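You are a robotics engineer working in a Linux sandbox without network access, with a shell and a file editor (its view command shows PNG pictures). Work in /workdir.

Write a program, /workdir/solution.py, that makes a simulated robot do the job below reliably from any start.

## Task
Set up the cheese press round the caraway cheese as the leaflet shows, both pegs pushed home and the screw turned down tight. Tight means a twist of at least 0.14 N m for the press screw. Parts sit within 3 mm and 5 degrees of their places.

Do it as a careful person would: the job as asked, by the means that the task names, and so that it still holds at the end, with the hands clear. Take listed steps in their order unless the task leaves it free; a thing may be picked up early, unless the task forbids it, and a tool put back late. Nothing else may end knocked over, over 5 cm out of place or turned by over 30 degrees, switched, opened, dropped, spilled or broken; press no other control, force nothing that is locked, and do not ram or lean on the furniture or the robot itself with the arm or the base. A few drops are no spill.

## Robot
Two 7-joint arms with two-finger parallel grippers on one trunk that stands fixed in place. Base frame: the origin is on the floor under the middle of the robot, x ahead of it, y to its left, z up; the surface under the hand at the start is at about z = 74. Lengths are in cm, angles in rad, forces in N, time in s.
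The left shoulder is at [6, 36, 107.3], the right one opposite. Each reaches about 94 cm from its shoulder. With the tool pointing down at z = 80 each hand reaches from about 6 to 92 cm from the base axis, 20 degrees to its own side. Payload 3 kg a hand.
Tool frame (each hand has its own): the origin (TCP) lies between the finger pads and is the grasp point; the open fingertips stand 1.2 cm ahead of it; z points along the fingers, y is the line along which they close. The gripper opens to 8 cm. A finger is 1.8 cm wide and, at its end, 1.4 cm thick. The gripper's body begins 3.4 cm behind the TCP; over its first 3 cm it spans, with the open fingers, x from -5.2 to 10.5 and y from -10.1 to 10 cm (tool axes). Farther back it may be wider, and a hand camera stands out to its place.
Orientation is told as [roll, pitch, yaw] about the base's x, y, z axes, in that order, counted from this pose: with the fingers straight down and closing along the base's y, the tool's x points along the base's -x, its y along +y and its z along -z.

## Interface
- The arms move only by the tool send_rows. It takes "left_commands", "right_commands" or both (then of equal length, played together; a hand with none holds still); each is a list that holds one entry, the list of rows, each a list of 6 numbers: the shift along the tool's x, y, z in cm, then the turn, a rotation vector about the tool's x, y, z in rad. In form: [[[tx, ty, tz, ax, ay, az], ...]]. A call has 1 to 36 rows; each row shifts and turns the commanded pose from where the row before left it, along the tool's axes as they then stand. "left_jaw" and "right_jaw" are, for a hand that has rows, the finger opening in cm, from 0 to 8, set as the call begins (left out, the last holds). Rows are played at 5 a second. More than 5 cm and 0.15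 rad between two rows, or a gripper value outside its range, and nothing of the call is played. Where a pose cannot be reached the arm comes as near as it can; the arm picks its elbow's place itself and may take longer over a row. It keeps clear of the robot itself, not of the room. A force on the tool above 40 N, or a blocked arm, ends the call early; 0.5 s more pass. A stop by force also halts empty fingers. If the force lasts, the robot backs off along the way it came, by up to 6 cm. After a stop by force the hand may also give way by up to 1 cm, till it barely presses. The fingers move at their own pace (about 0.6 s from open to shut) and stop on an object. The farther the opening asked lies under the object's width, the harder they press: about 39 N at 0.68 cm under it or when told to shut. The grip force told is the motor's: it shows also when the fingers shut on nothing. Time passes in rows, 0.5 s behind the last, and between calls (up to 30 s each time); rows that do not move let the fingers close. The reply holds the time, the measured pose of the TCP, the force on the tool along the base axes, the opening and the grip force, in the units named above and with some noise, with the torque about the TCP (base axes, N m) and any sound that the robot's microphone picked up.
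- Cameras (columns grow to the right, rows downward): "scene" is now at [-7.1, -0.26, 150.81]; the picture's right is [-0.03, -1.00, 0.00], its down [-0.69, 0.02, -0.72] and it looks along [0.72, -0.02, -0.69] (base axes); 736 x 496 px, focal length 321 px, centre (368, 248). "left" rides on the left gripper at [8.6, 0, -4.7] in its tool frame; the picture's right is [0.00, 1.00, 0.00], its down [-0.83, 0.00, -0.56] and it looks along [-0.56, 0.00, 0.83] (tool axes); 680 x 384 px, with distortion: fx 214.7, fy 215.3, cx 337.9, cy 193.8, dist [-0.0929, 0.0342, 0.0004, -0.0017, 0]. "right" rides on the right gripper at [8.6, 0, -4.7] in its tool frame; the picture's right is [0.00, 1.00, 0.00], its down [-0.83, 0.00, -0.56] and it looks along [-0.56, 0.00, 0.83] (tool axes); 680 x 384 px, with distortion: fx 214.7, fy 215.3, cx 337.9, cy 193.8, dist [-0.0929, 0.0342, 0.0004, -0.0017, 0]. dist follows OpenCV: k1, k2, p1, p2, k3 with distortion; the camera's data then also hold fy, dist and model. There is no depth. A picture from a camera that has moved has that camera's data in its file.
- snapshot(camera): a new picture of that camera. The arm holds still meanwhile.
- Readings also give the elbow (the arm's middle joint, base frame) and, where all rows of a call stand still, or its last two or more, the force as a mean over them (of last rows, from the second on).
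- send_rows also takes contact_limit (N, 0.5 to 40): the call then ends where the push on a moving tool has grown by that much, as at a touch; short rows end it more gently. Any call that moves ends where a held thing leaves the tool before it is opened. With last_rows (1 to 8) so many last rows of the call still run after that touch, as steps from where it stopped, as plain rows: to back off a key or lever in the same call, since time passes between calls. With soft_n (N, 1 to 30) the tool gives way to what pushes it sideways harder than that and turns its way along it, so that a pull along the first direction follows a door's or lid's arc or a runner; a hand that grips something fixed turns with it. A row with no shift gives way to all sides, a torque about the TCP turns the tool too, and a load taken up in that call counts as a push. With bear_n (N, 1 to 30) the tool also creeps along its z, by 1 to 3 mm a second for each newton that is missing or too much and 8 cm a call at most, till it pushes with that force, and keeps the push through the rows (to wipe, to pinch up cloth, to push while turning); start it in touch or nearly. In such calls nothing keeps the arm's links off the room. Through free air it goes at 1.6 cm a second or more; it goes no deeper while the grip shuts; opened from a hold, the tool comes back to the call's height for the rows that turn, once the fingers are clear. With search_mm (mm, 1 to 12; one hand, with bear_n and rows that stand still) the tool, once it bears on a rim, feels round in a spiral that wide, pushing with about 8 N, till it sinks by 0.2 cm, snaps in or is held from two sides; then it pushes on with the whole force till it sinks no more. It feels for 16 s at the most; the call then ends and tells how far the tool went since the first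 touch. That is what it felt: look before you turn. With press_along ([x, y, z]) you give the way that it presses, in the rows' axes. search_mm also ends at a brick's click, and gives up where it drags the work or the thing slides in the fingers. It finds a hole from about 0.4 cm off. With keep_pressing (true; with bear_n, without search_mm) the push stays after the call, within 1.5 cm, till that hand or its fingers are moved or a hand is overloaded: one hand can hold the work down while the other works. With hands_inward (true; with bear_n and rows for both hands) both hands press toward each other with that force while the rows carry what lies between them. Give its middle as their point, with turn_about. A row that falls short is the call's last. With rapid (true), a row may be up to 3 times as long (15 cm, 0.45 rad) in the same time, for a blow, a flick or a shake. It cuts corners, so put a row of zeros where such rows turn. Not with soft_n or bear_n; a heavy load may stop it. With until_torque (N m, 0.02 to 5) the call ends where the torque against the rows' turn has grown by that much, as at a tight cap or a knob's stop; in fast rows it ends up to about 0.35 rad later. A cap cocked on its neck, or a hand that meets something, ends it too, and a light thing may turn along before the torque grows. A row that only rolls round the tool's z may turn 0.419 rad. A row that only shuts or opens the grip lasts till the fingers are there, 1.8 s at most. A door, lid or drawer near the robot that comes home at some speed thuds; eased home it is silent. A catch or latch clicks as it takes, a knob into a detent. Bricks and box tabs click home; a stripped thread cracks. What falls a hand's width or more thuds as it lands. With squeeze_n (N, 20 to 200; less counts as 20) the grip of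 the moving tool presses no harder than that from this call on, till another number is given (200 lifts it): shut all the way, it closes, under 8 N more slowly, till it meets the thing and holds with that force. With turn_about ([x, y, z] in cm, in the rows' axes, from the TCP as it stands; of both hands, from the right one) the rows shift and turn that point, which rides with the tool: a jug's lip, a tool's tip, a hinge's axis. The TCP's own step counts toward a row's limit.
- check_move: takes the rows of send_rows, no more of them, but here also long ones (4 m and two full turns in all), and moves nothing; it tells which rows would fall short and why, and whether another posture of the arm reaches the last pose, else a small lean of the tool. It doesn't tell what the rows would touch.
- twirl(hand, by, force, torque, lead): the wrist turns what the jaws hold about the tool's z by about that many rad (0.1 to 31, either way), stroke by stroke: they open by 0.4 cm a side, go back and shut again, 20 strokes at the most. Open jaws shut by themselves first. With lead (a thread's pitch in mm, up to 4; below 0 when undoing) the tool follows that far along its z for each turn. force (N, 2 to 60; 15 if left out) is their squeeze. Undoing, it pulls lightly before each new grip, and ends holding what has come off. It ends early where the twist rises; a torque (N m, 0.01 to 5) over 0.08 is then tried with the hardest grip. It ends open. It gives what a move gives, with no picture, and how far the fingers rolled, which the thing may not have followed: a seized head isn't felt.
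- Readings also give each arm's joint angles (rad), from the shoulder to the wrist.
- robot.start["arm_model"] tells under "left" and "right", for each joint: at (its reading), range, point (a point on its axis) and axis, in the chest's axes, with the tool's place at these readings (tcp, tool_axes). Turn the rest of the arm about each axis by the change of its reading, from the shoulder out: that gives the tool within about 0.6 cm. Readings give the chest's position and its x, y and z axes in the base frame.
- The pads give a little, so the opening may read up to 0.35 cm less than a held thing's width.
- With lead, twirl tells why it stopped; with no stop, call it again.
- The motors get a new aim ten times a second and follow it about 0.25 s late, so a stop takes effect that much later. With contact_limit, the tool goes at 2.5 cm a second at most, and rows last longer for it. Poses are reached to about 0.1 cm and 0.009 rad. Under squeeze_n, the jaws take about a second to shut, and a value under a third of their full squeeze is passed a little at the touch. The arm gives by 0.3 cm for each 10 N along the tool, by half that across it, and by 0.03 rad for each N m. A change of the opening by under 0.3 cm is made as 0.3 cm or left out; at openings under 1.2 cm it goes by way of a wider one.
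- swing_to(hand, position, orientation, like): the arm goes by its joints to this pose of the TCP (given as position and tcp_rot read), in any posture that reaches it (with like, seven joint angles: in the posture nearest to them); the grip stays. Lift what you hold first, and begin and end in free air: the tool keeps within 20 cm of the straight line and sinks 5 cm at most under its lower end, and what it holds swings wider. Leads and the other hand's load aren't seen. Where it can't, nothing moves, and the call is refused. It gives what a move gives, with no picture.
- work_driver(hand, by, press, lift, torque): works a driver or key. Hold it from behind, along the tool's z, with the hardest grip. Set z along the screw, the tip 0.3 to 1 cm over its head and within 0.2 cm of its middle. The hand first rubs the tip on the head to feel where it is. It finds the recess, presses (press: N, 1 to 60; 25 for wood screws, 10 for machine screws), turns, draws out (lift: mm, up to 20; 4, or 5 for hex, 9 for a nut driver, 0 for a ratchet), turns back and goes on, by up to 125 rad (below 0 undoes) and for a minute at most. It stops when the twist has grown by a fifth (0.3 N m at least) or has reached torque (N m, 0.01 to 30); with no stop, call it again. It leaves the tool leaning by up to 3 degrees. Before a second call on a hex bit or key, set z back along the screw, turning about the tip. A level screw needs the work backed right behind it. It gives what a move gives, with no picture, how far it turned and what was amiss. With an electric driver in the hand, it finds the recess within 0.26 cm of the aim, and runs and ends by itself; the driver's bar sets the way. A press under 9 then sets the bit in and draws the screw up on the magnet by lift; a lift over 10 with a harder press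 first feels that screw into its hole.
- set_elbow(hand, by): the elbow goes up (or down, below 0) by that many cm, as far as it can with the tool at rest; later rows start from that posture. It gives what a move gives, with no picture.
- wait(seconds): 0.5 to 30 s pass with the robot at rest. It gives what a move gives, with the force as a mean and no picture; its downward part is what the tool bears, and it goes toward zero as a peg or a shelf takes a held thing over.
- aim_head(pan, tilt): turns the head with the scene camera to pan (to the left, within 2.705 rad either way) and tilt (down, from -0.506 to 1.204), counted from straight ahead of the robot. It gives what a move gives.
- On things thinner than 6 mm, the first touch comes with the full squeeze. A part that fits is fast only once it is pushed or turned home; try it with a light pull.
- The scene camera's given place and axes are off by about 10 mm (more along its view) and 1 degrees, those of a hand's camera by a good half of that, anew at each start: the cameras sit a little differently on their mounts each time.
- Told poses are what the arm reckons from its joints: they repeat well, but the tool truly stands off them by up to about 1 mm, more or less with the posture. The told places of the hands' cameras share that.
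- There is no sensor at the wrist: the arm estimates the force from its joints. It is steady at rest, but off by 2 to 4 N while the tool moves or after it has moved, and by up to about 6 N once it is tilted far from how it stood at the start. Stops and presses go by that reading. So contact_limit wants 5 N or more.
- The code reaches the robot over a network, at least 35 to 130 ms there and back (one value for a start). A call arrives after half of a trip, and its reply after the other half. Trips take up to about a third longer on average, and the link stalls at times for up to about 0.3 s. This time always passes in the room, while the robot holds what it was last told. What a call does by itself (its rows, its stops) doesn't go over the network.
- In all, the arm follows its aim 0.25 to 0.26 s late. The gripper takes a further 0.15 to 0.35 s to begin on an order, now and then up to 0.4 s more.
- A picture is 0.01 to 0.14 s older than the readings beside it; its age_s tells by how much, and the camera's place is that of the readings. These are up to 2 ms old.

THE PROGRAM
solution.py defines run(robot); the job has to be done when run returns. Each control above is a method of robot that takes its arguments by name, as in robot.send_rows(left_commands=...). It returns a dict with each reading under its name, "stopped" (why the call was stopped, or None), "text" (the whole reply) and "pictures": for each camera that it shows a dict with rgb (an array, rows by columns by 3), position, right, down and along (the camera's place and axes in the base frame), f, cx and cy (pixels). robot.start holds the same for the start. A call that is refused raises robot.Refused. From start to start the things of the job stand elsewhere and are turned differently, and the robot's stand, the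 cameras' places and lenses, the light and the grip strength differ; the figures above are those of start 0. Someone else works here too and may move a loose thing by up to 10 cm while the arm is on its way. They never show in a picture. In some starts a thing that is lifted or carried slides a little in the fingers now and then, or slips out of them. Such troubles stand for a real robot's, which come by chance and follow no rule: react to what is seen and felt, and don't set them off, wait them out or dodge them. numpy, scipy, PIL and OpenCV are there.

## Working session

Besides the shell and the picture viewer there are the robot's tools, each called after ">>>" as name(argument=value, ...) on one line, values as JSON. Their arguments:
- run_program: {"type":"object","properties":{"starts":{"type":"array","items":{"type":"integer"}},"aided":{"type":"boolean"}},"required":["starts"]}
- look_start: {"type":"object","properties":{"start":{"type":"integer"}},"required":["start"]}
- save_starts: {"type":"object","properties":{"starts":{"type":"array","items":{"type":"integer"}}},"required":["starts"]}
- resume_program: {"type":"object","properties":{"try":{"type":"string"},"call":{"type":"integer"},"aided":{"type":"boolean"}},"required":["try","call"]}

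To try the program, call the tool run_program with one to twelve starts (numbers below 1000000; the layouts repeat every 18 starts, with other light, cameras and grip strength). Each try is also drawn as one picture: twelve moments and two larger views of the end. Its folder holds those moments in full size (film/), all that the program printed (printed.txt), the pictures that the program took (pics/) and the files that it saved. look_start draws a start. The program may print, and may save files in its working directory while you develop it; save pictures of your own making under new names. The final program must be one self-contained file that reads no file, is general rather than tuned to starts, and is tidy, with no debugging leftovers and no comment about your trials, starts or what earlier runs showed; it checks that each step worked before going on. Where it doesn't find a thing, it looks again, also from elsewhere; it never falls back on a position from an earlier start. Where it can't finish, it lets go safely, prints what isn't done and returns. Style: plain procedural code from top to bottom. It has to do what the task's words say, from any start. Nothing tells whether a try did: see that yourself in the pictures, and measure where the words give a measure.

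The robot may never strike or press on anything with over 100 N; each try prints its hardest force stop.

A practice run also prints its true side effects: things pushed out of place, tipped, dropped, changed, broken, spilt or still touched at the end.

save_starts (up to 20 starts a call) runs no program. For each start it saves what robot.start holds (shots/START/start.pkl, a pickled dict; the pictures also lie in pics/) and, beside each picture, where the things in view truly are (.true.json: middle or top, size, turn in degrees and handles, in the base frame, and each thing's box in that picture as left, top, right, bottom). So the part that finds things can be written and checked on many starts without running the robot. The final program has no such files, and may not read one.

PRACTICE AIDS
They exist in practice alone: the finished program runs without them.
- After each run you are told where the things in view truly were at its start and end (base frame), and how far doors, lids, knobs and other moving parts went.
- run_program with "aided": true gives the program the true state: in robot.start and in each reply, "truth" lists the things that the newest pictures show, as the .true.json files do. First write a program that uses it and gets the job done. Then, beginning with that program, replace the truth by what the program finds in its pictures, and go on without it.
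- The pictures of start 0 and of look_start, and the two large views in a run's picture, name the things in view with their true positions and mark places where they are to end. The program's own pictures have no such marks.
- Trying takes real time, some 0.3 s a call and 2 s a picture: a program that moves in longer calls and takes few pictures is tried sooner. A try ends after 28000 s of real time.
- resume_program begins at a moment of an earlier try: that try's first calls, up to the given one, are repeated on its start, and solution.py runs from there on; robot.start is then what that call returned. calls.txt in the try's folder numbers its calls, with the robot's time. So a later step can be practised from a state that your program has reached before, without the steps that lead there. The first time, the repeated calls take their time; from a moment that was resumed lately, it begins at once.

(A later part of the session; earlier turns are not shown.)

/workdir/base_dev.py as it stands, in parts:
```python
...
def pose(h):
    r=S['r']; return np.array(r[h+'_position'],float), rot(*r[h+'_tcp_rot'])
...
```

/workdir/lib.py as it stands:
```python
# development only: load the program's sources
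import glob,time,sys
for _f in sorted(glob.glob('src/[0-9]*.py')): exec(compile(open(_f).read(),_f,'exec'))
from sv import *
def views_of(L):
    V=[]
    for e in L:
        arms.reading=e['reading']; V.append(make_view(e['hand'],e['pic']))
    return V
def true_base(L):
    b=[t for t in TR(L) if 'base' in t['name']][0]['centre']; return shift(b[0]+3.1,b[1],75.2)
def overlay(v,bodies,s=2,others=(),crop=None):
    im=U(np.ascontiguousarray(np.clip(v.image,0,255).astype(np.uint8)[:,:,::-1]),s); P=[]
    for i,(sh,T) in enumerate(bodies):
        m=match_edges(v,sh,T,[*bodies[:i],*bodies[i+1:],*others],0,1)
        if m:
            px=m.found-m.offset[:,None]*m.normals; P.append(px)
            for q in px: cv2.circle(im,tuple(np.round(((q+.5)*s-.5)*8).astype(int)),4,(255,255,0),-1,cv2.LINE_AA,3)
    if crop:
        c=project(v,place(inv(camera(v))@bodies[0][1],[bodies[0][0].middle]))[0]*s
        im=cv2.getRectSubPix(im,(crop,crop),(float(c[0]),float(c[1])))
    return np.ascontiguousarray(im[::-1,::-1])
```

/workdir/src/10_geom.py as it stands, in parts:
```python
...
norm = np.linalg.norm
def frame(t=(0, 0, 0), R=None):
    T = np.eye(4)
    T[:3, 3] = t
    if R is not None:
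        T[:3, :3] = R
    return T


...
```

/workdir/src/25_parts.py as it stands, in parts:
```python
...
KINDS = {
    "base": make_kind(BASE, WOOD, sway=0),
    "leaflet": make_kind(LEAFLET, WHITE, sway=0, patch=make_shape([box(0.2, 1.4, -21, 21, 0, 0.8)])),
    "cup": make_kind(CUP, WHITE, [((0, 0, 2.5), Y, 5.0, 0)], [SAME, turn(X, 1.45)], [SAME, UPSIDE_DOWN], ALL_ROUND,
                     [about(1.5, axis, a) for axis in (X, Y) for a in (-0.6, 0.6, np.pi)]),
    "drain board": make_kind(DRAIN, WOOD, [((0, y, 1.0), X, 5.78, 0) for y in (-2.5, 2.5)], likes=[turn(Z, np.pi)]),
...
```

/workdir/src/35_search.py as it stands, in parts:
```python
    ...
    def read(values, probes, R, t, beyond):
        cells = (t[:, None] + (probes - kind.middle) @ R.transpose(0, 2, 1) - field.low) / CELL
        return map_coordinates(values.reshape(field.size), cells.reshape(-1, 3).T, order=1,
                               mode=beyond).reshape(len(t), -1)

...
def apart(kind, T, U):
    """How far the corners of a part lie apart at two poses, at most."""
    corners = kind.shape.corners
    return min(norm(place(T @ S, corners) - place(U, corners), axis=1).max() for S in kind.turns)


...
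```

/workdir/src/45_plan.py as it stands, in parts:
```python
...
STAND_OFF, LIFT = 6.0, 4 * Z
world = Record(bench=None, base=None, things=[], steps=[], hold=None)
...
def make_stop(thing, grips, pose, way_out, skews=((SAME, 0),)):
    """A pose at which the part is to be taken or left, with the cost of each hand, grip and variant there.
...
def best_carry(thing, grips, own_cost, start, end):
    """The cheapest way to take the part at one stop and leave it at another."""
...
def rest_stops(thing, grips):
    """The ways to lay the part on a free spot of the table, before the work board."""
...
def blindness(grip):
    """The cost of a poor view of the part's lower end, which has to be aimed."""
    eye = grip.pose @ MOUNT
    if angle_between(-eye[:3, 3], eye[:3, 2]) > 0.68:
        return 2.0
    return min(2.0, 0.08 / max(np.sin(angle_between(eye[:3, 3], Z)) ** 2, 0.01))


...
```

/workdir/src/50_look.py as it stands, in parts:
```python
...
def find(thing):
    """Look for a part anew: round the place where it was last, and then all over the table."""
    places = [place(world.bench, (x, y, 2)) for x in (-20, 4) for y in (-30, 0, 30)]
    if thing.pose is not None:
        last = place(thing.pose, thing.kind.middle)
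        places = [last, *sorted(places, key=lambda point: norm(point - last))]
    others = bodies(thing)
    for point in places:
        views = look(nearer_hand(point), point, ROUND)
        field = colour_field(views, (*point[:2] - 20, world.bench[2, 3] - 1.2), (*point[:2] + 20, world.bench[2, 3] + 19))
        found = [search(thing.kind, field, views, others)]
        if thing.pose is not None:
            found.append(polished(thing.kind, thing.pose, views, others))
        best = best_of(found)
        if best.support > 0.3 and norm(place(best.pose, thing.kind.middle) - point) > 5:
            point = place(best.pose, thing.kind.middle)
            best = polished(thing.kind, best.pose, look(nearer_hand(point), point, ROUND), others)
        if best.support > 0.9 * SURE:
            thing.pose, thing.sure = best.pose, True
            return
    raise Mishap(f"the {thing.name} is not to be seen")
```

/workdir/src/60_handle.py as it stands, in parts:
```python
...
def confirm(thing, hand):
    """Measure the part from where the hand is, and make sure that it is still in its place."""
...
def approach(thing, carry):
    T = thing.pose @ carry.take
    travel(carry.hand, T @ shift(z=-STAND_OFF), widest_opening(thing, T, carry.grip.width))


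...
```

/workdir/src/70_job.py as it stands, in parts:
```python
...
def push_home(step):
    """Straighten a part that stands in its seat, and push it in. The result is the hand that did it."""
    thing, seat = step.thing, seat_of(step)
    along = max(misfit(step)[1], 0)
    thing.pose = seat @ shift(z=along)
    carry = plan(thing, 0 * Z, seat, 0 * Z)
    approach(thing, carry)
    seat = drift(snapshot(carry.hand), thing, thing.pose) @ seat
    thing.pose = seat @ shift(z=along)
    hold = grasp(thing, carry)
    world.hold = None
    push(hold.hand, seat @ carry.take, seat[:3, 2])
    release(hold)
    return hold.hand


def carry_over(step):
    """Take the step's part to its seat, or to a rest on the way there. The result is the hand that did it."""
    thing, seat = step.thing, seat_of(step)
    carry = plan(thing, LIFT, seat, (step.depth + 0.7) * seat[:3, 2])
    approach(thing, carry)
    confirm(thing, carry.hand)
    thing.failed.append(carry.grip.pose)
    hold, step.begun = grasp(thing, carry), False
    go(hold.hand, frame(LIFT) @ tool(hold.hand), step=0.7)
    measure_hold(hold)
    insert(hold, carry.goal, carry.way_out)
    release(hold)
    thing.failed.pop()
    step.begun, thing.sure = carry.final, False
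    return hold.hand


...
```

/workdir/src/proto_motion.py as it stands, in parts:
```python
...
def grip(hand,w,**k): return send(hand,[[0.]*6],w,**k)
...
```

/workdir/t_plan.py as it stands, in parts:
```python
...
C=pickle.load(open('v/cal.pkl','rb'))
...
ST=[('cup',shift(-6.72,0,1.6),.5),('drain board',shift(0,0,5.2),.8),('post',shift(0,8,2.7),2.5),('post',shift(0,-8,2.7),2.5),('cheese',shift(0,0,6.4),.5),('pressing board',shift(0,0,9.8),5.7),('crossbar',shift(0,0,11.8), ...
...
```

```bash
cd /workdir && export OMP_NUM_THREADS=1 OPENBLAS_NUM_THREADS=1 && python - <<'E'
def sub(f,a,b):
    s=open(f).read(); assert s.count(a)==1,(f,a,s.count(a)); open(f,'w').write(s.replace(a,b))
f='/workdir/src/70_job.py'
sub(f,'''    approach(thing, carry)
    confirm(thing, carry.hand)
    thing.failed.append(carry.grip.pose)
''','''    thing.failed.append(carry.grip.pose)
    approach(thing, carry)
    confirm(thing, carry.hand)
''')
sub('/workdir/src/50_look.py','''            thing.pose, thing.sure = best.pose, True
''','''            if thing.pose is None or apart(thing.kind, best.pose, thing.pose) > 1:
                thing.failed = []
            thing.pose, thing.sure = best.pose, True
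''')
E
(python t_search.py 0 1 2 3 4 5 6 7 8 > /tmp/s1.txt 2>&1 &  python t_search.py 9 10 11 12 13 14 15 16 17 > /tmp/s2.txt 2>&1; wait); cat /tmp/s1.txt /tmp/s2.txt | sed -E 's/ \| /|/g; s/0\././g; s/leaf ([.0-9]*) \[[^]]*\]/leaf\1/'
```

```text
0 leaf.56|press .81 e.10|cross .90 e.08|drain .86 e.12|chees .88 e.15|post .65 e.11|post .65 e.11|cup .83 e.14 t4/0|screw .73 e.25 t105/103|peg .82 e.14|peg .79 e.18 3s 19s
1 leaf.58|press .83 e.06|cross .93 e.05|drain .88 e.07|chees .91 e.13|post .61 e.06|post .57 e.07|cup .75 e.05 t20/24|screw .69 e.14 t1/0|peg .81 e.13|peg .71 e.10 3s 19s
2 leaf.57|press .67 e.20|cross .85 e.32|drain .82 e.18|chees .92 e.17|post .65 e.11|post .64 e.11|cup .79 e.35 t19/20|screw .72 e.14 t1/1|peg .80 e.26|peg .80 e.16 3s 20s
3 leaf.60|press .67 e.18|cross .84 e.18|drain .84 e.27|chees .87 e.23|post .67 e.12|post .60 e.08|cup .79 e.08 t1/0|screw .70 e.12 t138/137|peg .80 e.19|peg .77 e.21 3s 21s
4 leaf.63|press .77 e.17|cross .87 e.15|drain .86 e.08|chees .82 e.21|post .63 e.19|post .62 e.20|cup .79 e.16 t4/0|screw .73 e.12 t98/103|peg .80 e.32|peg .79 e.28 3s 20s
5 leaf.40|press .73 e.12|cross .92 e.10|drain .85 e.10|chees .95 e.11|post .72 e.13|post .69 e.11|cup .84 e.11 t1/0|screw .76 e.11 t179/180|peg .85 e.17|peg .85 e.22 3s 20s
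6 leaf.61|press .82 e.16|cross .90 e.09|drain .84 e.13|chees .90 e.18|post .67 e.17|post .63 e.11|cup .87 e.10 t1/0|screw .66 e.26 t105/103|peg .83 e.10|peg .81 e.14 3s 21s
7 leaf.65|press .74 e.13|cross .87 e.10|drain .83 e.07|chees .90 e.18|post .65 e.21|post .60 e.15|cup .78 e.14 t1/0|screw .73 e.21 t106/105|peg .80 e.10|peg .74 e.16 3s 22s
8 leaf.64|press .78 e.18|cross .88 e.14|drain .85 e.11|chees .83 e.18|post .56 e.25|post .56 e.14|cup .79 e.38 t1/0|screw .61 e.23 t3/0|peg .75 e.14|peg .75 e.09 3s 19s
9 leaf.58|press .79 e.14|cross .85 e.12|drain .86 e.06|chees .87 e.17|post .65 e.12|post .66 e.20|cup .80 e.16 t4/0|screw .65 e.33 t5/2|peg .82 e.14|peg .78 e.15 3s 17s
10 leaf.33|press .79 e.15|cross .91 e.09|drain .90 e.07|chees .89 e.14|post .65 e.11|post .60 e.07|cup .71 e.31 t4/0|screw .73 e.17 t105/103|peg .78 e.21|peg .78 e.17 3s 20s
11 leaf.72|press .77 e.08|cross .82 e.12|drain .81 e.08|chees .88 e.16|post .68 e.16|post .62 e.13|cup .78 e.13 t2/0|screw .55 e.16 t106/103|peg .80 e.15|peg .78 e.26 3s 19s
12 leaf.43|press .76 e.14|cross .91 e.06|drain .88 e.09|chees .90 e.08|post .63 e.08|post .62 e.09|cup .84 e.11 t2/0|screw .58 e.08 t2/0|peg .84 e.19|peg .81 e.10 3s 19s
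13 leaf.53|press .74 e.12|cross .91 e.11|drain .90 e.08|chees .88 e.13|post .68 e.14|post .68 e.10|cup .77 e.18 t4/0|screw .80 e.20 t90/90|peg .81 e.21|peg .80 e.13 3s 18s
14 leaf.32|press .77 e.23|cross .89 e.15|drain .90 e.13|chees .90 e.07|post .68 e.10|post .68 e.12|cup .85 e.10 t2/0|screw .72 e.05 t103/103|peg .87 e.09|peg .84 e.10 3s 21s
15 leaf.39|press .73 e.15|cross .84 e.15|drain .84 e.10|chees .90 e.06|post .65 e.16|post .63 e.10|cup .78 e.13 t4/0|screw .70 e.05 t104/103|peg .81 e.17|peg .80 e.16 3s 20s
16 leaf.65|press .78 e.05|cross .89 e.08|drain .87 e.08|chees .92 e.14|post .74 e.10|post .72 e.08|cup .83 e.08 t1/0|screw .73 e.08 t118/116|peg .87 e.13|peg .82 e.16 3s 22s
17 leaf.38|press .71 e.16|cross .88 e.14|drain .85 e.12|chees .87 e.20|post .68 e.12|post .58 e.10|cup .84 e.17 t1/0|screw .68 e.25 t1/0|peg .81 e.22|peg .76 e.14 3s 22s
```

```bash
cd /workdir && export OMP_NUM_THREADS=1 OPENBLAS_NUM_THREADS=1 && (python t_plan.py 0 1 2 3 4 5 6 7 8 > /tmp/s1.txt 2>&1 &  python t_plan.py 9 10 11 12 13 14 15 16 17 > /tmp/s2.txt 2>&1; wait); cat /tmp/s1.txt /tmp/s2.txt | sed -E 's/t0([|>])/\1/g; s/w[0-9]//g'
```

```text
0 [65  1] cup r0.7|drai l1.0|post r1.0t10|post r0.9t10|chee r1.4t10|pres l0.9|cros l0.7|peg r1.3|peg r1.2|screw NONE 12s
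1 [70  1] cup r0.8t10|drai l1.1|post r1.2t10|post r0.9t10|chee r1.5t10|pres l1.0|cros l0.8|peg l1.5|peg r1.2|scre r1.0t10 12s
2 [70 11] cup r1.0t10|drai l0.9|post l1.3t20|post r1.1t10|chee r0.7>l1.3t10|pres l0.8|cros l0.6|peg l1.3|peg r1.3|scre r1.4t10 14s
3 [65 11] cup r0.8|drai l0.9|post l1.1t10|post r1.0t10|chee r1.7t10|pres l0.8|cros l0.6|peg l1.3|peg r1.2|scre r1.5t17>r5.0t50 13s
4 [75 11] cup r1.0t10|drai l1.0|post l2.1t30|post r1.3t20|chee r0.8>l1.4t10|pres l1.1|cros l0.7|peg l1.3|peg r1.5t15|scre r1.8t3>r4.0t50 14s
5 [75 11] cup r1.0t10|drai l1.0|post l2.2t30|post r1.3t20|chee r0.8>l1.4t10|pres l1.1|cros l0.7|peg l1.3|peg r1.5t15|scre r2.4t47>r4.0t50 13s
6 [75  1] cup r0.8|drai l1.2|post r1.4t20|post r1.0t10|chee r2.9t10|pres l1.6|cros l1.0t10|peg r1.5t15|peg r1.3|scre r3.6t3>r5.0t50 15s
7 [65 16] cup r0.9|drai l0.9|post l1.0t10|post r1.1t10|chee r0.7>l1.2t10|pres l0.7|cros l0.6|peg l1.2|peg l1.3|scre r1.7t3>r4.4t50 18s
8 [70  6] cup r0.8|drai l1.0|post r1.4t20|post r1.0t10|chee r1.9t10|pres l0.9|cros l0.7|peg l1.4|peg r1.2|scre r1.1t10 11s
9 [70  6] cup r0.8|drai l1.0|post r1.4t20|post r1.0t10|chee r1.9t10|pres l0.9|cros l0.7|peg l1.3|peg r1.3|scre r1.2t10 11s
10 [75  1] cup r0.9|drai l1.2|post r1.4t20|post r1.0t10|chee r3.1t10|pres l1.6|cros l1.0t10|peg l1.5|peg r1.2|scre r1.9t3>r4.9t50 17s
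11 [65 11] cup r0.8|drai l0.9|post l1.1t10|post r1.0t10|chee r1.7t10|pres l0.8|cros l0.6|peg l1.2|peg r1.3|scre r1.2t3>r5.0t50 13s
12 [65  1] cup r0.7|drai l1.0|post r1.0t10|post r0.9t10|chee r1.4t10|pres l0.9|cros l0.7|peg r1.4|peg r1.2|scre r0.9t0 10s
13 [70 11] cup r0.9|drai l0.9|post l1.3t20|post r1.1t10|chee r0.7>l1.3t10|pres l0.8|cros l0.6|peg l1.3|peg r1.4|scre r2.9t13>r4.2t50 15s
14 [65  1] cup r0.7|drai l1.0|post r1.0t10|post r0.9t10|chee r1.4t10|pres l0.9|cros l0.7|peg r1.4|peg r1.2|screw NONE 11s
15 [75  6] cup r0.9t10|drai l1.1|post r1.8t30|post r1.2t10|chee r0.7>l1.5t10|pres l1.3|cros l0.9|peg l1.4|peg r1.3|scre r2.5t3>r4.1t50 17s
16 [70  6] cup r0.8|drai l1.0|post r1.4t20|post r1.0t10|chee r1.9t10|pres l0.9|cros l0.7|peg l1.3|peg r1.2|scre r2.0t17>r4.9t50 15s
17 [65 11] cup r0.8|drai l0.9|post l1.1t10|post r1.0t10|chee r1.7t10|pres l0.8|cros l0.6|peg l1.3|peg r1.3|scre r1.1t10 12s
```

```bash
cd /workdir && export OMP_NUM_THREADS=1 OPENBLAS_NUM_THREADS=1 && cat > /tmp/a.py <<'E'
exec(open('t_plan.py').read().split('for s in map')[0])
s=0
B,_=C[s]; B=frame(B[:3,3]); world.bench=B; world.things=[Record(name=k,kind=KINDS[k],pose=T,failed=[]) for k,T in [('base',B)]+pickle.load(open(f'v/res{s}.pkl','rb'))]
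done=[]
for k,G,d in ST[:-1]:
    G=B@G; th=min([t for t in world.things if t.name==k and id(t) not in done],key=lambda t:norm(t.pose[:3,3]-G[:3,3])); done.append(id(th)); th.pose=G
thing=[t for t in world.things if t.name=='screw'][0]; goal=B@ST[-1][1]; grips=thing.kind.grips
print(thing.pose.round(2), len(grips))
plain = np.array([grip.cost for grip in grips]); aimed = plain + [blindness(grip) for grip in grips]
start, end = make_stop(thing, grips, thing.pose, LIFT, thing.kind.skews), make_stop(thing, grips, goal, 2.1*Z)
print(np.isfinite(start.cost).any(2).sum(1),np.isfinite(end.cost).any(2).sum(1))
for rest in rest_stops(thing,grips):
    print(np.isfinite(rest.cost).any(2).sum(1), round(best_carry(thing, grips, plain, start, rest).cost,1), round(best_carry(thing, grips, aimed, rest, end).cost,1))
R=REC('021_start0')
for n in range(248,264):
    r=R[n]['reply']
    if 'left_position' in r: print(n,r['right_position'],np.round(r['right_tcp_rot'],2),np.round(r['right_joint angles'],2))
E
python /tmp/a.py
```

```text
[[ 9.800e-01  6.000e-02  1.900e-01  7.489e+01]
 [ 1.900e-01 -2.500e-01 -9.500e-01 -3.542e+01]
 [-1.000e-02  9.700e-01 -2.500e-01  7.599e+01]
 [ 0.000e+00  0.000e+00  0.000e+00  1.000e+00]] 1536
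[  0 546] [384 380]
[222 240] 1.2 inf
[334 414] 1.2 inf
[346 448] 1.2 inf
[466 342] 1.2 inf
[448 338] 1.2 inf
[414 308] 1.2 inf
[240 226] 1.2 inf
[322 420] 1.2 inf
[354 420] 1.2 inf
[442 318] 1.2 inf
[452 308] 1.2 inf
[382 280] 1.2 infTraceback (most recent call last):
  File "/tmp/a.py", line 14, in <module>
    R=REC('021_start0')
      ^^^
NameError: name 'REC' is not defined. Did you mean: 'RED'?
```

```bash
cd /workdir && ls && wc -l src/*.py && cat mk.sh && cat src/40_motion.py src/45_plan.py
```

```text
__pycache__
ba.py
base_dev.py
cal12.npy
cal12_0.npy
dev_hooks.py
dims.json
dims0.json
dv.py
fitdims.py
lg.sh
lib.py
mk.sh
pics
rp.py
runs
shots
solution.py
src
start0
sv.py
t_base.py
t_cal.py
t_col.py
t_edge.py
t_field.py
t_lay.py
t_plan.py
t_search.py
tab.py
tr.py
tri.py
up.py
v
  154 src/10_geom.py
   13 src/15_robot.py
   42 src/20_models.py
   79 src/25_parts.py
  132 src/30_vision.py
  143 src/35_search.py
  124 src/40_motion.py
  100 src/45_plan.py
  136 src/50_look.py
  116 src/60_handle.py
  163 src/70_job.py
  120 src/80_screw.py
   25 src/90_run.py
   38 src/proto_motion.py
 1385 total
#!/bin/bash
# ./mk.sh | ./mk.sh final | ./mk.sh resume RUN SNAPSHOT [python run after the restore]
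cd /workdir
if [ "$1" = final ]; then cat src/[0-9]*.py > solution.py; else cat src/[0-9]*.py dev_hooks.py > solution.py; fi
if [ "$1" = resume ]; then python - "$2" "$3" "$4" >> solution.py <<'P'
import sys,pickle,glob,base64
R={e['n']:e for e in pickle.load(open(sorted(glob.glob(f'runs/{sys.argv[1]}*/rec.pkl'))[0],'rb'))}
st=dict(R[int(sys.argv[2])]['reply']['state']); st.pop('reading')
print(f"import base64\ndef survey():\n    _N[0]={int(sys.argv[2])}; _restore(pickle.loads(base64.b64decode({base64.b64encode(pickle.dumps(st))!r})))\n    exec({sys.argv[3]!r}, globals())")
P
fi
python -m py_compile solution.py && wc -l solution.py


# ---------------------------------------------------------------- arms


class Mishap(Exception):
    """Something went otherwise than planned."""


def call(control, **arguments):
    try:
        reply = getattr(arms.robot, control)(**arguments)
    except arms.robot.Refused as refusal:
        raise Mishap(f"{control} was refused: {refusal}") from refusal
    if "left_position" in reply:
        arms.reading = reply
    return reply


def tool(hand):
    rotation = Rotation.from_euler("xyz", arms.reading[hand + "_tcp_rot"]).as_matrix()
    return frame(arms.reading[hand + "_position"], rotation) @ DOWN


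def opening(hand):
    return arms.reading[hand + "_width"]


def wrist_axes(hand, position, pointing):
    """The two directions across the tool: in the arm's plane, and out of it."""
    outward = unit(np.cross(pointing, np.cross(Z, position - FLANGE * pointing - SHOULDER[hand])))
    return outward, np.cross(pointing, outward)


def posed(hand, position, pointing, spin):
    """The tool pose whose wrist stands turned by spin from the arm's plane."""
    outward, across = wrist_axes(hand, position, pointing)
    x = np.sin(spin) * across - np.cos(spin) * outward
    return frame(position, np.c_[x, np.cross(pointing, x), pointing])


def spin_of(hand, T):
    outward, across = wrist_axes(hand, T[..., :3, 3], T[..., :3, 2])
    spin = np.arctan2(dot(T[..., :3, 0], across), -dot(T[..., :3, 0], outward))
    return MID_SPIN[hand] + wrap(spin - MID_SPIN[hand])


def posture(hand, T):
    """For one pose or many, with the elbow up: the stretch that the arm has left, the forearm's roll,
    and by how much that roll adds to the wrist's spin."""
    position, pointing = T[..., :3, 3], T[..., :3, 2]
    outward, across = wrist_axes(hand, position, pointing)
    offset = outward
    for _ in range(3):
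        wrist = position - FLANGE * pointing - WRIST_OFFSET * offset - SHOULDER[hand]
        span, level = norm(wrist, axis=-1, keepdims=True), unit(wrist * [1, 1, 0])
        bend = np.arccos(np.clip((span ** 2 + FOREARM ** 2 - UPPER_ARM ** 2) / (2 * span * FOREARM), -1, 1))
        pitch = np.arcsin(wrist[..., 2:] / span) - bend - FOREARM_CRANK
        hinge = unit(np.cross(pointing, np.cos(pitch) * level + np.sin(pitch) * Z))
        offset = np.cross(hinge, pointing)
    return (UPPER_ARM + FOREARM - span[..., 0], np.arccos(np.clip(dot(hinge, np.cross(level, Z)), -1, 1)),
            np.arctan2(dot(offset, across), dot(offset, outward)))


def stretch_left(hand, T):
    return posture(hand, T)[0]


def reach_margin(hand, T):
    """Room to the arm's limits, for one pose or many: cm of stretch, or tenths of a radian at the wrist."""
    (stretch, forearm_roll, added), spin = posture(hand, T), spin_of(hand, T) - MID_SPIN[hand]
    return np.min([stretch, 10 * (1.9 - forearm_roll), *(10 * (HALF_SPIN - abs(spin + a)) for a in (0, added))], axis=0)


def within_reach(hand, T):
    while stretch_left(hand, T) < 1.0:
        T = frame(0.5 * unit(SHOULDER[hand] - T[:3, 3])) @ T
    return T


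def path(hand, a, b, step):
    """Poses from a (left out) to b, turning the way that the wrist allows."""
    spins = spin_of(hand, a), spin_of(hand, b)

    def at(t):
        blend = a + t * (b - a)
        return posed(hand, blend[:3, 3], unit(blend[:3, 2]), spins[0] + t * (spins[1] - spins[0]))

    swing = max(norm(untwist(inv(at(t)) @ at(t + 0.1))[3:]) for t in np.arange(10) / 10)
    count = max(1, int(np.ceil(max(norm(b[:3, 3] - a[:3, 3]) / step, 10 * swing / 0.13))))
    return [at((i + 1) / count) for i in range(count)]


def rows_through(poses):
    return [untwist(inv(a) @ b).tolist() for a, b in zip(poses, poses[1:])]


def send(hand, rows, jaw=None, **options):
    if jaw is not None:
        options[hand + "_jaw"] = float(np.clip(jaw, 0, 8))
    for first in range(0, len(rows), 36):
        reply = call("send_rows", **{hand + "_commands": [rows[first:first + 36]]}, **options)
        if reply["stopped"]:
            break
    return reply


def move(hand, *goals, step=3.0, **options):
    """Go in straight lines through the goals. True if nothing stopped the hand."""
    poses = [tool(hand)]
    for goal in goals:
        poses += path(hand, poses[-1], goal, step)
    return not send(hand, rows_through(poses), **options)["stopped"]


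def go(hand, *goals, **options):
    if not move(hand, *goals, **options):
        raise Mishap(f"the {hand} hand was stopped: {arms.reading['stopped']}")
    if norm(tool(hand)[:3, 3] - goals[-1][:3, 3]) > 0.7:
        raise Mishap(f"the {hand} hand fell short")


def set_jaws(hand, width, **options):
    send(hand, [[0.0] * 6] * 2, width, **options)


# ---------------------------------------------------------------- choosing grips

STAND_OFF, LIFT = 6.0, 4 * Z
world = Record(bench=None, base=None, things=[], steps=[], hold=None)


def body(thing):
    return thing.kind.shape, thing.pose


def bodies(but=None):
    known = [body(thing) for thing in world.things if thing is not but and thing.pose is not None]
    return [(BOARD, world.bench), (TABLE, world.bench), *known]


def press_parts(but=None):
    return [world.base] + [step.thing for step in world.steps if step.begun and step.thing is not but]


def make_stop(thing, grips, pose, way_out, skews=((SAME, 0),)):
    """A pose at which the part is to be taken or left, with the cost of each hand, grip and variant there.

    A variant is a turn that leaves the part the same, with a skew of the hand that the closing fingers put right."""
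    variants = list(product(thing.kind.turns, skews))
    held = np.array([grip.pose for grip in grips])[:, None]
    tools = pose @ np.array([S for S, _ in variants]) @ held @ np.array([skew for _, (skew, _) in variants])
    lowest = (tools[..., 2, :3] @ np.array([grip.outline.T for grip in grips])).min(2) + tools[..., 2, 3]
    tilt = np.arccos(np.clip(-tools[..., 2, 2], -1, 1))
    passed = (tools, tools @ shift(z=-STAND_OFF), frame(way_out) @ tools)
    reach = np.array([np.min([reach_margin(hand, T) for T in passed], axis=0) for hand in HANDS])
    possible = (reach > 0.5) & (tilt < 1.4) & (lowest > place(world.bench, -1.1 * Z)[2])
    aside = np.array([abs(tools[..., 1, 3] - SHOULDER[hand][1]) for hand in HANDS])
    cost = tilt ** 2 + 1 / np.maximum(reach, 0.5) + 0.005 * aside + [extra for _, (_, extra) in variants]
    return Record(way_out=way_out, tools=tools, checked=np.zeros(tilt.shape, bool), cost=np.where(possible, cost, np.inf))


def room_for(thing, T, width, way_out):
    """How near the hand comes to other things on its ways to and from T."""
    room, standing = 1.0, bodies(thing)
    for U in [T @ shift(z=-back) for back in (0, 2, 4, STAND_OFF)] + [frame(way_out * k) @ T for k in (0.4, 1)]:
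        if room > 0.1:
            room = min(gap(fingers_at(U, width), standing, room), gap([(PALM, U)], standing) - 0.3)
    return room


def best_carry(thing, grips, own_cost, start, end):
    """The cheapest way to take the part at one stop and leave it at another."""
    while True:
        total = own_cost + start.cost.min(2) + end.cost.min(2)
        h, g = np.unravel_index(total.argmin(), total.shape)
        chosen = [(stop, stop.cost[h, g].argmin()) for stop in (start, end)]
        unchecked = [(stop, v) for stop, v in chosen if not stop.checked[g, v]]
        if np.isinf(total[h, g]) or not unchecked:
            take, leave = (stop.tools[g, v] for stop, v in chosen)
            return Record(cost=total[h, g], hand=HANDS[h], grip=grips[g], take=inv(thing.pose) @ take,
                          goal=leave @ inv(grips[g].pose), way_out=end.way_out)
        for stop, v in unchecked:
            room = room_for(thing, stop.tools[g, v], grips[g].width + PLAYS[-1], stop.way_out)
            stop.cost[:, g, v] += 0.1 / room if room > 0.1 else np.inf
            stop.checked[g, v] = True


def rest_stops(thing, grips):
    """The ways to lay the part on a free spot of the table, before the work board."""
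    spots = [place(world.bench, (-24, y, -1.2)) for y in (-8, 4, -20, 16)]
    spot = max(spots, key=lambda p: min(14, *(norm(T[:2, 3] - p[:2]) for _, T in bodies(thing))))
    stops = []
    for rest, yaw in product(thing.kind.steady, np.arange(12) * np.pi / 6):
        T = turn(Z, yaw) @ rest @ frame(-thing.kind.middle)
        stops.append(make_stop(thing, grips, frame(spot - Z * place(T, thing.kind.shape.corners)[:, 2].min()) @ T, 2 * Z))
    return stops


def blindness(grip):
    """The cost of a poor view of the part's lower end, which has to be aimed."""
    eye = grip.pose @ MOUNT
    if angle_between(-eye[:3, 3], eye[:3, 2]) > 0.68:
        return 2.0
    return min(2.0, 0.08 / max(np.sin(angle_between(eye[:3, 3], Z)) ** 2, 0.01))


def plan_carry(thing, way_up, goal, way_out):
    """The first carry on the cheapest way to the goal: straight there, or by way of one or two rests on the table."""
    grips = thing.kind.grips
    plain = np.array([grip.cost + sum(np.exp(-norm(grip.pose - T)) for T in thing.failed) for grip in grips])
    aimed = plain + [blindness(grip) for grip in grips]
    start, end = make_stop(thing, grips, thing.pose, way_up, thing.kind.skews), make_stop(thing, grips, goal, way_out)
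    routes = [[best_carry(thing, grips, aimed, start, end)]]
    if routes[0][0].cost > 3.3:
        legs = [(rest, best_carry(thing, grips, plain, start, rest), best_carry(thing, grips, aimed, rest, end))
                for rest in rest_stops(thing, grips)]
        routes += [[first, last] for _, first, last in legs]
        if all(np.isinf(carry.cost + route[0].cost) for route in routes for carry in route[-1:]):
            routes += [[first, best_carry(thing, grips, plain, a, b), last] for (a, first, _), (b, _, last)
                       in product(legs, legs) if np.isfinite(first.cost + last.cost)]
    route = min(routes, key=lambda route: sum(carry.cost + 0.5 for carry in route))
    route[0].final, route[0].route = len(route) == 1, route
    return route[0] if all(np.isfinite(carry.cost) for carry in route) else None
```

```bash
cd /workdir && cat src/10_geom.py src/15_robot.py src/25_parts.py
```

```text
"""Sets up the cheese press: finds the parts with the hand cameras and fits them in the leaflet's order."""
from contextlib import suppress
from itertools import product
from types import SimpleNamespace as Record

import cv2
import numpy as np
from scipy.ndimage import map_coordinates
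from scipy.spatial import ConvexHull
from scipy.spatial.transform import Rotation

# ---------------------------------------------------------------- poses (4 x 4, cm)

X, Y, Z = np.eye(3)
norm = np.linalg.norm


def frame(t=(0, 0, 0), R=None):
    T = np.eye(4)
    T[:3, 3] = t
    if R is not None:
        T[:3, :3] = R
    return T


def shift(x=0.0, y=0.0, z=0.0):
    return frame((x, y, z))


def turn(axis, angle):
    return frame(R=Rotation.from_rotvec(np.asarray(axis, float) * angle).as_matrix())


def twist(d):
    return frame(d[:3], Rotation.from_rotvec(d[3:]).as_matrix())


def untwist(T):
    return np.r_[T[:3, 3], Rotation.from_matrix(T[:3, :3]).as_rotvec()]


def inv(T):
    return frame(-T[:3, :3].T @ T[:3, 3], T[:3, :3].T)


def place(T, points):
    return np.asarray(points, float) @ T[:3, :3].T + T[:3, 3]


def unit(v):
    return v / np.maximum(norm(v, axis=-1, keepdims=True), 1e-9)


def dot(a, b):
    return (a * b).sum(-1)


def angle_between(a, b):
    return float(np.arccos(np.clip(unit(a) @ unit(b), -1, 1)))


def heading(v):
    return float(np.arctan2(v[1], v[0]))


def wrap(angle):
    return (angle + np.pi) % (2 * np.pi) - np.pi


# ---------------------------------------------------------------- shapes


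def box(x0, x1, y0, y1, z0, z1):
    return np.array([[x, y, z] for x in (x0, x1) for y in (y0, y1) for z in (z0, z1)], float)


def circle(radius, z, x=0.0, y=0.0, sides=24):
    a = np.arange(sides) * 2 * np.pi / sides
    return np.c_[x + radius * np.cos(a), y + radius * np.sin(a), np.full(sides, z)]


def oblong(half_x, half_y, z, x=0.0, y=0.0):
    return np.array([[x + a * half_x, y + b * half_y, z] for a, b in ((1, 1), (-1, 1), (-1, -1), (1, -1))])


def prism(outline, half_y):
    return np.array([[x, y, z] for x, z in outline for y in (-half_y, half_y)])


def lathe(profile, x=0.0, y=0.0):
    return np.vstack([circle(r, z, x, y) for r, z in profile])


def thinned(points, spacing):
    return points[np.unique(np.round(points / spacing), axis=0, return_index=True)[1]]


def make_shape(solids, rims=(), spacing=0.2):
    """A body of convex solids, with its edges sampled. Rims are further edges, each (loop, face normal)."""
    edges, planes = [], []
    for corners in solids:
        hull = ConvexHull(corners)
        planes.append(np.unique(hull.equations.round(5), axis=0))
        for i, neighbours in enumerate(hull.neighbors):
            for k, j in enumerate(neighbours):
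                n1, n2 = hull.equations[i, :3], hull.equations[j, :3]
                if j > i and n1 @ n2 < 0.9999:
                    edges.append((*corners[np.delete(hull.simplices[i], k)], n1, n2, n1 @ n2 < 0.6))
    for loop, normal in rims:
        edges += [(a, b, normal, normal, True) for a, b in zip(loop, np.roll(loop, 1, 0))]
    samples = []
    for a, b, n1, n2, sharp in edges:
        count = max(1, int(norm(b - a) / spacing))
        samples += [(a + (b - a) * (i + 0.5) / count, (b - a) / count, n1, n2, sharp) for i in range(count)]
    return shape_of(planes, np.vstack(solids), *map(np.array, zip(*samples)))


def shape_of(planes, corners, points, along, n1, n2, sharp):
    middle = (corners.min(0) + corners.max(0)) / 2
    return Record(planes=planes, corners=corners, points=points, along=along, n1=n1, n2=n2, sharp=sharp, middle=middle,
                  radius=norm(corners - middle, axis=1).max(), probes=thinned(np.vstack([corners, points]), 0.5))


def joined(bodies):
    """One shape of several bodies, each a (shape, pose)."""
    parts = [(place(T, s.corners), place(T, s.points), *(v @ T[:3, :3].T for v in (s.along, s.n1, s.n2)), s.sharp)
             for s, T in bodies]
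    return shape_of([p @ inv(T) for s, T in bodies for p in s.planes], *map(np.concatenate, zip(*parts)))


def distance(shape, points):
    """Signed distance of points, given in the shape's frame; too short rather than too long."""
    return np.min([(points @ p[:, :3].T + p[:, 3]).max(1) for p in shape.planes], axis=0)


def within(points, bodies, margin):
    """Which points lie inside one of the bodies, each a (shape, pose) grown by margin."""
    inside = np.zeros(len(points), bool)
    for shape, T in bodies:
        local = place(inv(T), points)
        near = np.flatnonzero(norm(local - shape.middle, axis=1) < shape.radius + margin)
        inside[near] |= distance(shape, local[near]) < margin
    return inside


def gap(moving, standing, enough=1.5):
    """Least distance between two groups of (shape, pose), told up to enough."""
    for shape, T in moving:
        for other, U in standing:
            there = inv(U) @ T
            if distance(other, place(there, [shape.middle]))[0] - shape.radius < enough:
                enough = min(enough, distance(other, place(there, shape.probes)).min(),
                             distance(shape, place(inv(there), other.probes)).min())
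    return enough


# ---------------------------------------------------------------- the robot

HANDS = ("left", "right")
DOWN = frame(R=np.diag([-1.0, 1.0, -1.0]))
SHOULDER = {"left": np.array([6, 36, 107.3]), "right": np.array([6, -36, 107.3])}
UPPER_ARM, FOREARM, FOREARM_CRANK, FLANGE, WRIST_OFFSET = 32.65, 39.25, 0.212, 21.0, 8.8
MID_SPIN, HALF_SPIN = {"left": -0.785, "right": 0.785}, 2.86
PARKED = {"left": shift(40, 38, 103) @ DOWN, "right": shift(40, -38, 103) @ DOWN}
MOUNT = shift(8.6, 0, -4.7) @ turn(Y, -0.596) @ turn(Z, np.pi / 2)

arms = Record(robot=None, reading=None, mount={}, balance={})

# Colours as they look when the base's wood is balanced to BASE_COLOUR. The last group is the background.
WOOD, WHITE, RED = range(3)
BASE_COLOUR = np.array([180, 132, 80])
PALETTE = [[(175, 130, 82), (124, 86, 47), (212, 175, 124), (205, 190, 135), (84, 60, 32)],
           [(215, 200, 175), (235, 232, 225), (114, 108, 107), (95, 87, 77)],
           [(138, 81, 66), (135, 66, 46), (90, 40, 28)],
           [(70, 48, 35), (89, 69, 59), (105, 88, 82), (120, 135, 110), (70, 84, 62), (28, 22, 18)]]

SAME = np.eye(4)
HALF_TURN = [SAME, turn(Z, np.pi)]
ALL_ROUND = [turn(Z, a) for a in np.arange(24) * np.pi / 12]
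ON_SIDE, UPSIDE_DOWN = turn(X, np.pi / 2), turn(X, np.pi)
SKEWS = [(SAME, 0)] + [(turn(axis, a), 1.0) for axis in (X, Z) for a in (-0.2, 0.2)]
PLAYS = (1.6, 1.1, 0.7)
PAD_SPOTS = [(x, z) for x in (0, -0.5, 0.5) for z in (0, 0.45, 0.75)] + [(0, 0.95)]


def about(z, axis, angle):
    return shift(z=z) @ turn(axis, angle) @ shift(z=-z)


def fingers_at(T, width):
    return [(FINGER, T @ turn(Z, side) @ shift(y=width / 2)) for side in (0, np.pi)]


def hand_at(T, width):
    return [(PALM, T), *fingers_at(T, width)]


def make_grips(shape, sites, most_lean):
    """Tool poses in a part's frame. A site is a point, the axis along which the fingers close, the width and a cost."""
    grips = []
    for point, closing, width, cost in sites:
        outline = np.vstack([place(T, body.corners) for body, T in hand_at(SAME, width + PLAYS[-1])])
        for lean, side, (x, z) in product(np.radians(range(-most_lean, most_lean + 1, 10)), HALF_TURN, PAD_SPOTS):
            T = frame(point, np.c_[np.cross(Z, closing), closing, -Z]) @ turn(Y, lean) @ side @ shift(-x, 0, -z)
            if gap(fingers_at(T, width), [(shape, SAME)]) > -0.15 and gap([(PALM, T)], [(shape, SAME)]) > 0.4:
                grips.append(Record(pose=T, width=width, outline=outline, cost=cost + 0.8 * x ** 2 + z ** 3))
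    return grips


def make_kind(shape, colour, sites=(), steady=(SAME,), unsteady=(), turns=(SAME,), likes=(), sway=1.0, patch=None):
    """What there is to know about a sort of part.

    steady, unsteady: the ways it can lie. turns: turns that leave it the same.
    likes: turns after which it looks much the same. patch: the piece of it that has the colour."""
    patch, rests = patch or shape, [*steady, *unsteady]
    points = np.random.default_rng(0).uniform(patch.corners.min(0) - 1, patch.corners.max(0) + 1, (20000, 3))
    depth = distance(patch, points)
    halo = points[(depth > 0.4) & (depth < 0.9)][:160]
    outward = unit(np.array([distance(patch, halo + 0.01 * e) - distance(patch, halo) for e in (X, Y, Z)]).T)
    return Record(shape=shape, colour=colour, steady=steady, rests=rests, turns=turns, likes=likes, sway=sway,
                  skews=SKEWS if shape.radius < 4.2 else SKEWS[:1],
                  grips=make_grips(shape, sites, 170 if unsteady else 40),
                  spread=np.array([1, 1, 1, 0.3 * sway + 0.0005, 0.3 * sway + 0.0005, 0.3]),
                  core=points[depth < -0.1][:80], halo=halo, outward=outward, middle=patch.middle)


KINDS = {
    "base": make_kind(BASE, WOOD, sway=0),
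    "leaflet": make_kind(LEAFLET, WHITE, sway=0, patch=make_shape([box(0.2, 1.4, -21, 21, 0, 0.8)])),
    "cup": make_kind(CUP, WHITE, [((0, 0, 2.5), Y, 5.0, 0)], [SAME, turn(X, 1.45)], [SAME, UPSIDE_DOWN], ALL_ROUND,
                     [about(1.5, axis, a) for axis in (X, Y) for a in (-0.6, 0.6, np.pi)]),
    "drain board": make_kind(DRAIN, WOOD, [((0, y, 1.0), X, 5.78, 0) for y in (-2.5, 2.5)], likes=[turn(Z, np.pi)]),
    "post": make_kind(POST, WOOD, [((0, 0, 11.2), Y, 1.74, 0), ((0, 0, 11.2), X, 1.26, 0.3),
                                   ((0, 0, 7.8), Y, 2.34, 0), ((0, 0, 7.8), X, 2.34, 0)],
                      [ON_SIDE, turn(Y, np.pi / 2)], [SAME], HALF_TURN,
                      [about(5.8, X, np.pi)] + [turn(Z, a * np.pi / 4) for a in (1, 2, 3)]),
    "cheese": make_kind(CHEESE, WHITE, [((0, y, 2.4), X, 4.8 + 0.4 * y, 0.1 * (y - 0.5) ** 2) for y in (0.5, -0.3, -1)]),
    "pressing board": make_kind(LID, WOOD, [((0, 0, 1.0), X, 5.78, 0)], turns=HALF_TURN),
    "crossbar": make_kind(BAR, WOOD, [((0, 0, 1.2), X, 3.58, 0)], turns=HALF_TURN),
    "peg": make_kind(PEG, RED, [((0, 0, 5.3), Y, 1.39, 0)], [turn(X, 1.5)], [ON_SIDE], ALL_ROUND, [about(3, X, np.pi)]),
    "screw": make_kind(SCREW, RED, [((0, 0, 4.3), Y, 1.4, 0), ((0, 0, 4.2), X, 5.0, 0.3),
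                                    ((0, 0, 1.4), X, 1.4, 0.5), ((0, 0, 2.2), X, 2.35, 1.0)],
                       [turn(X, 1.8)], [SAME, UPSIDE_DOWN], HALF_TURN),
}

CELL = 0.45
```

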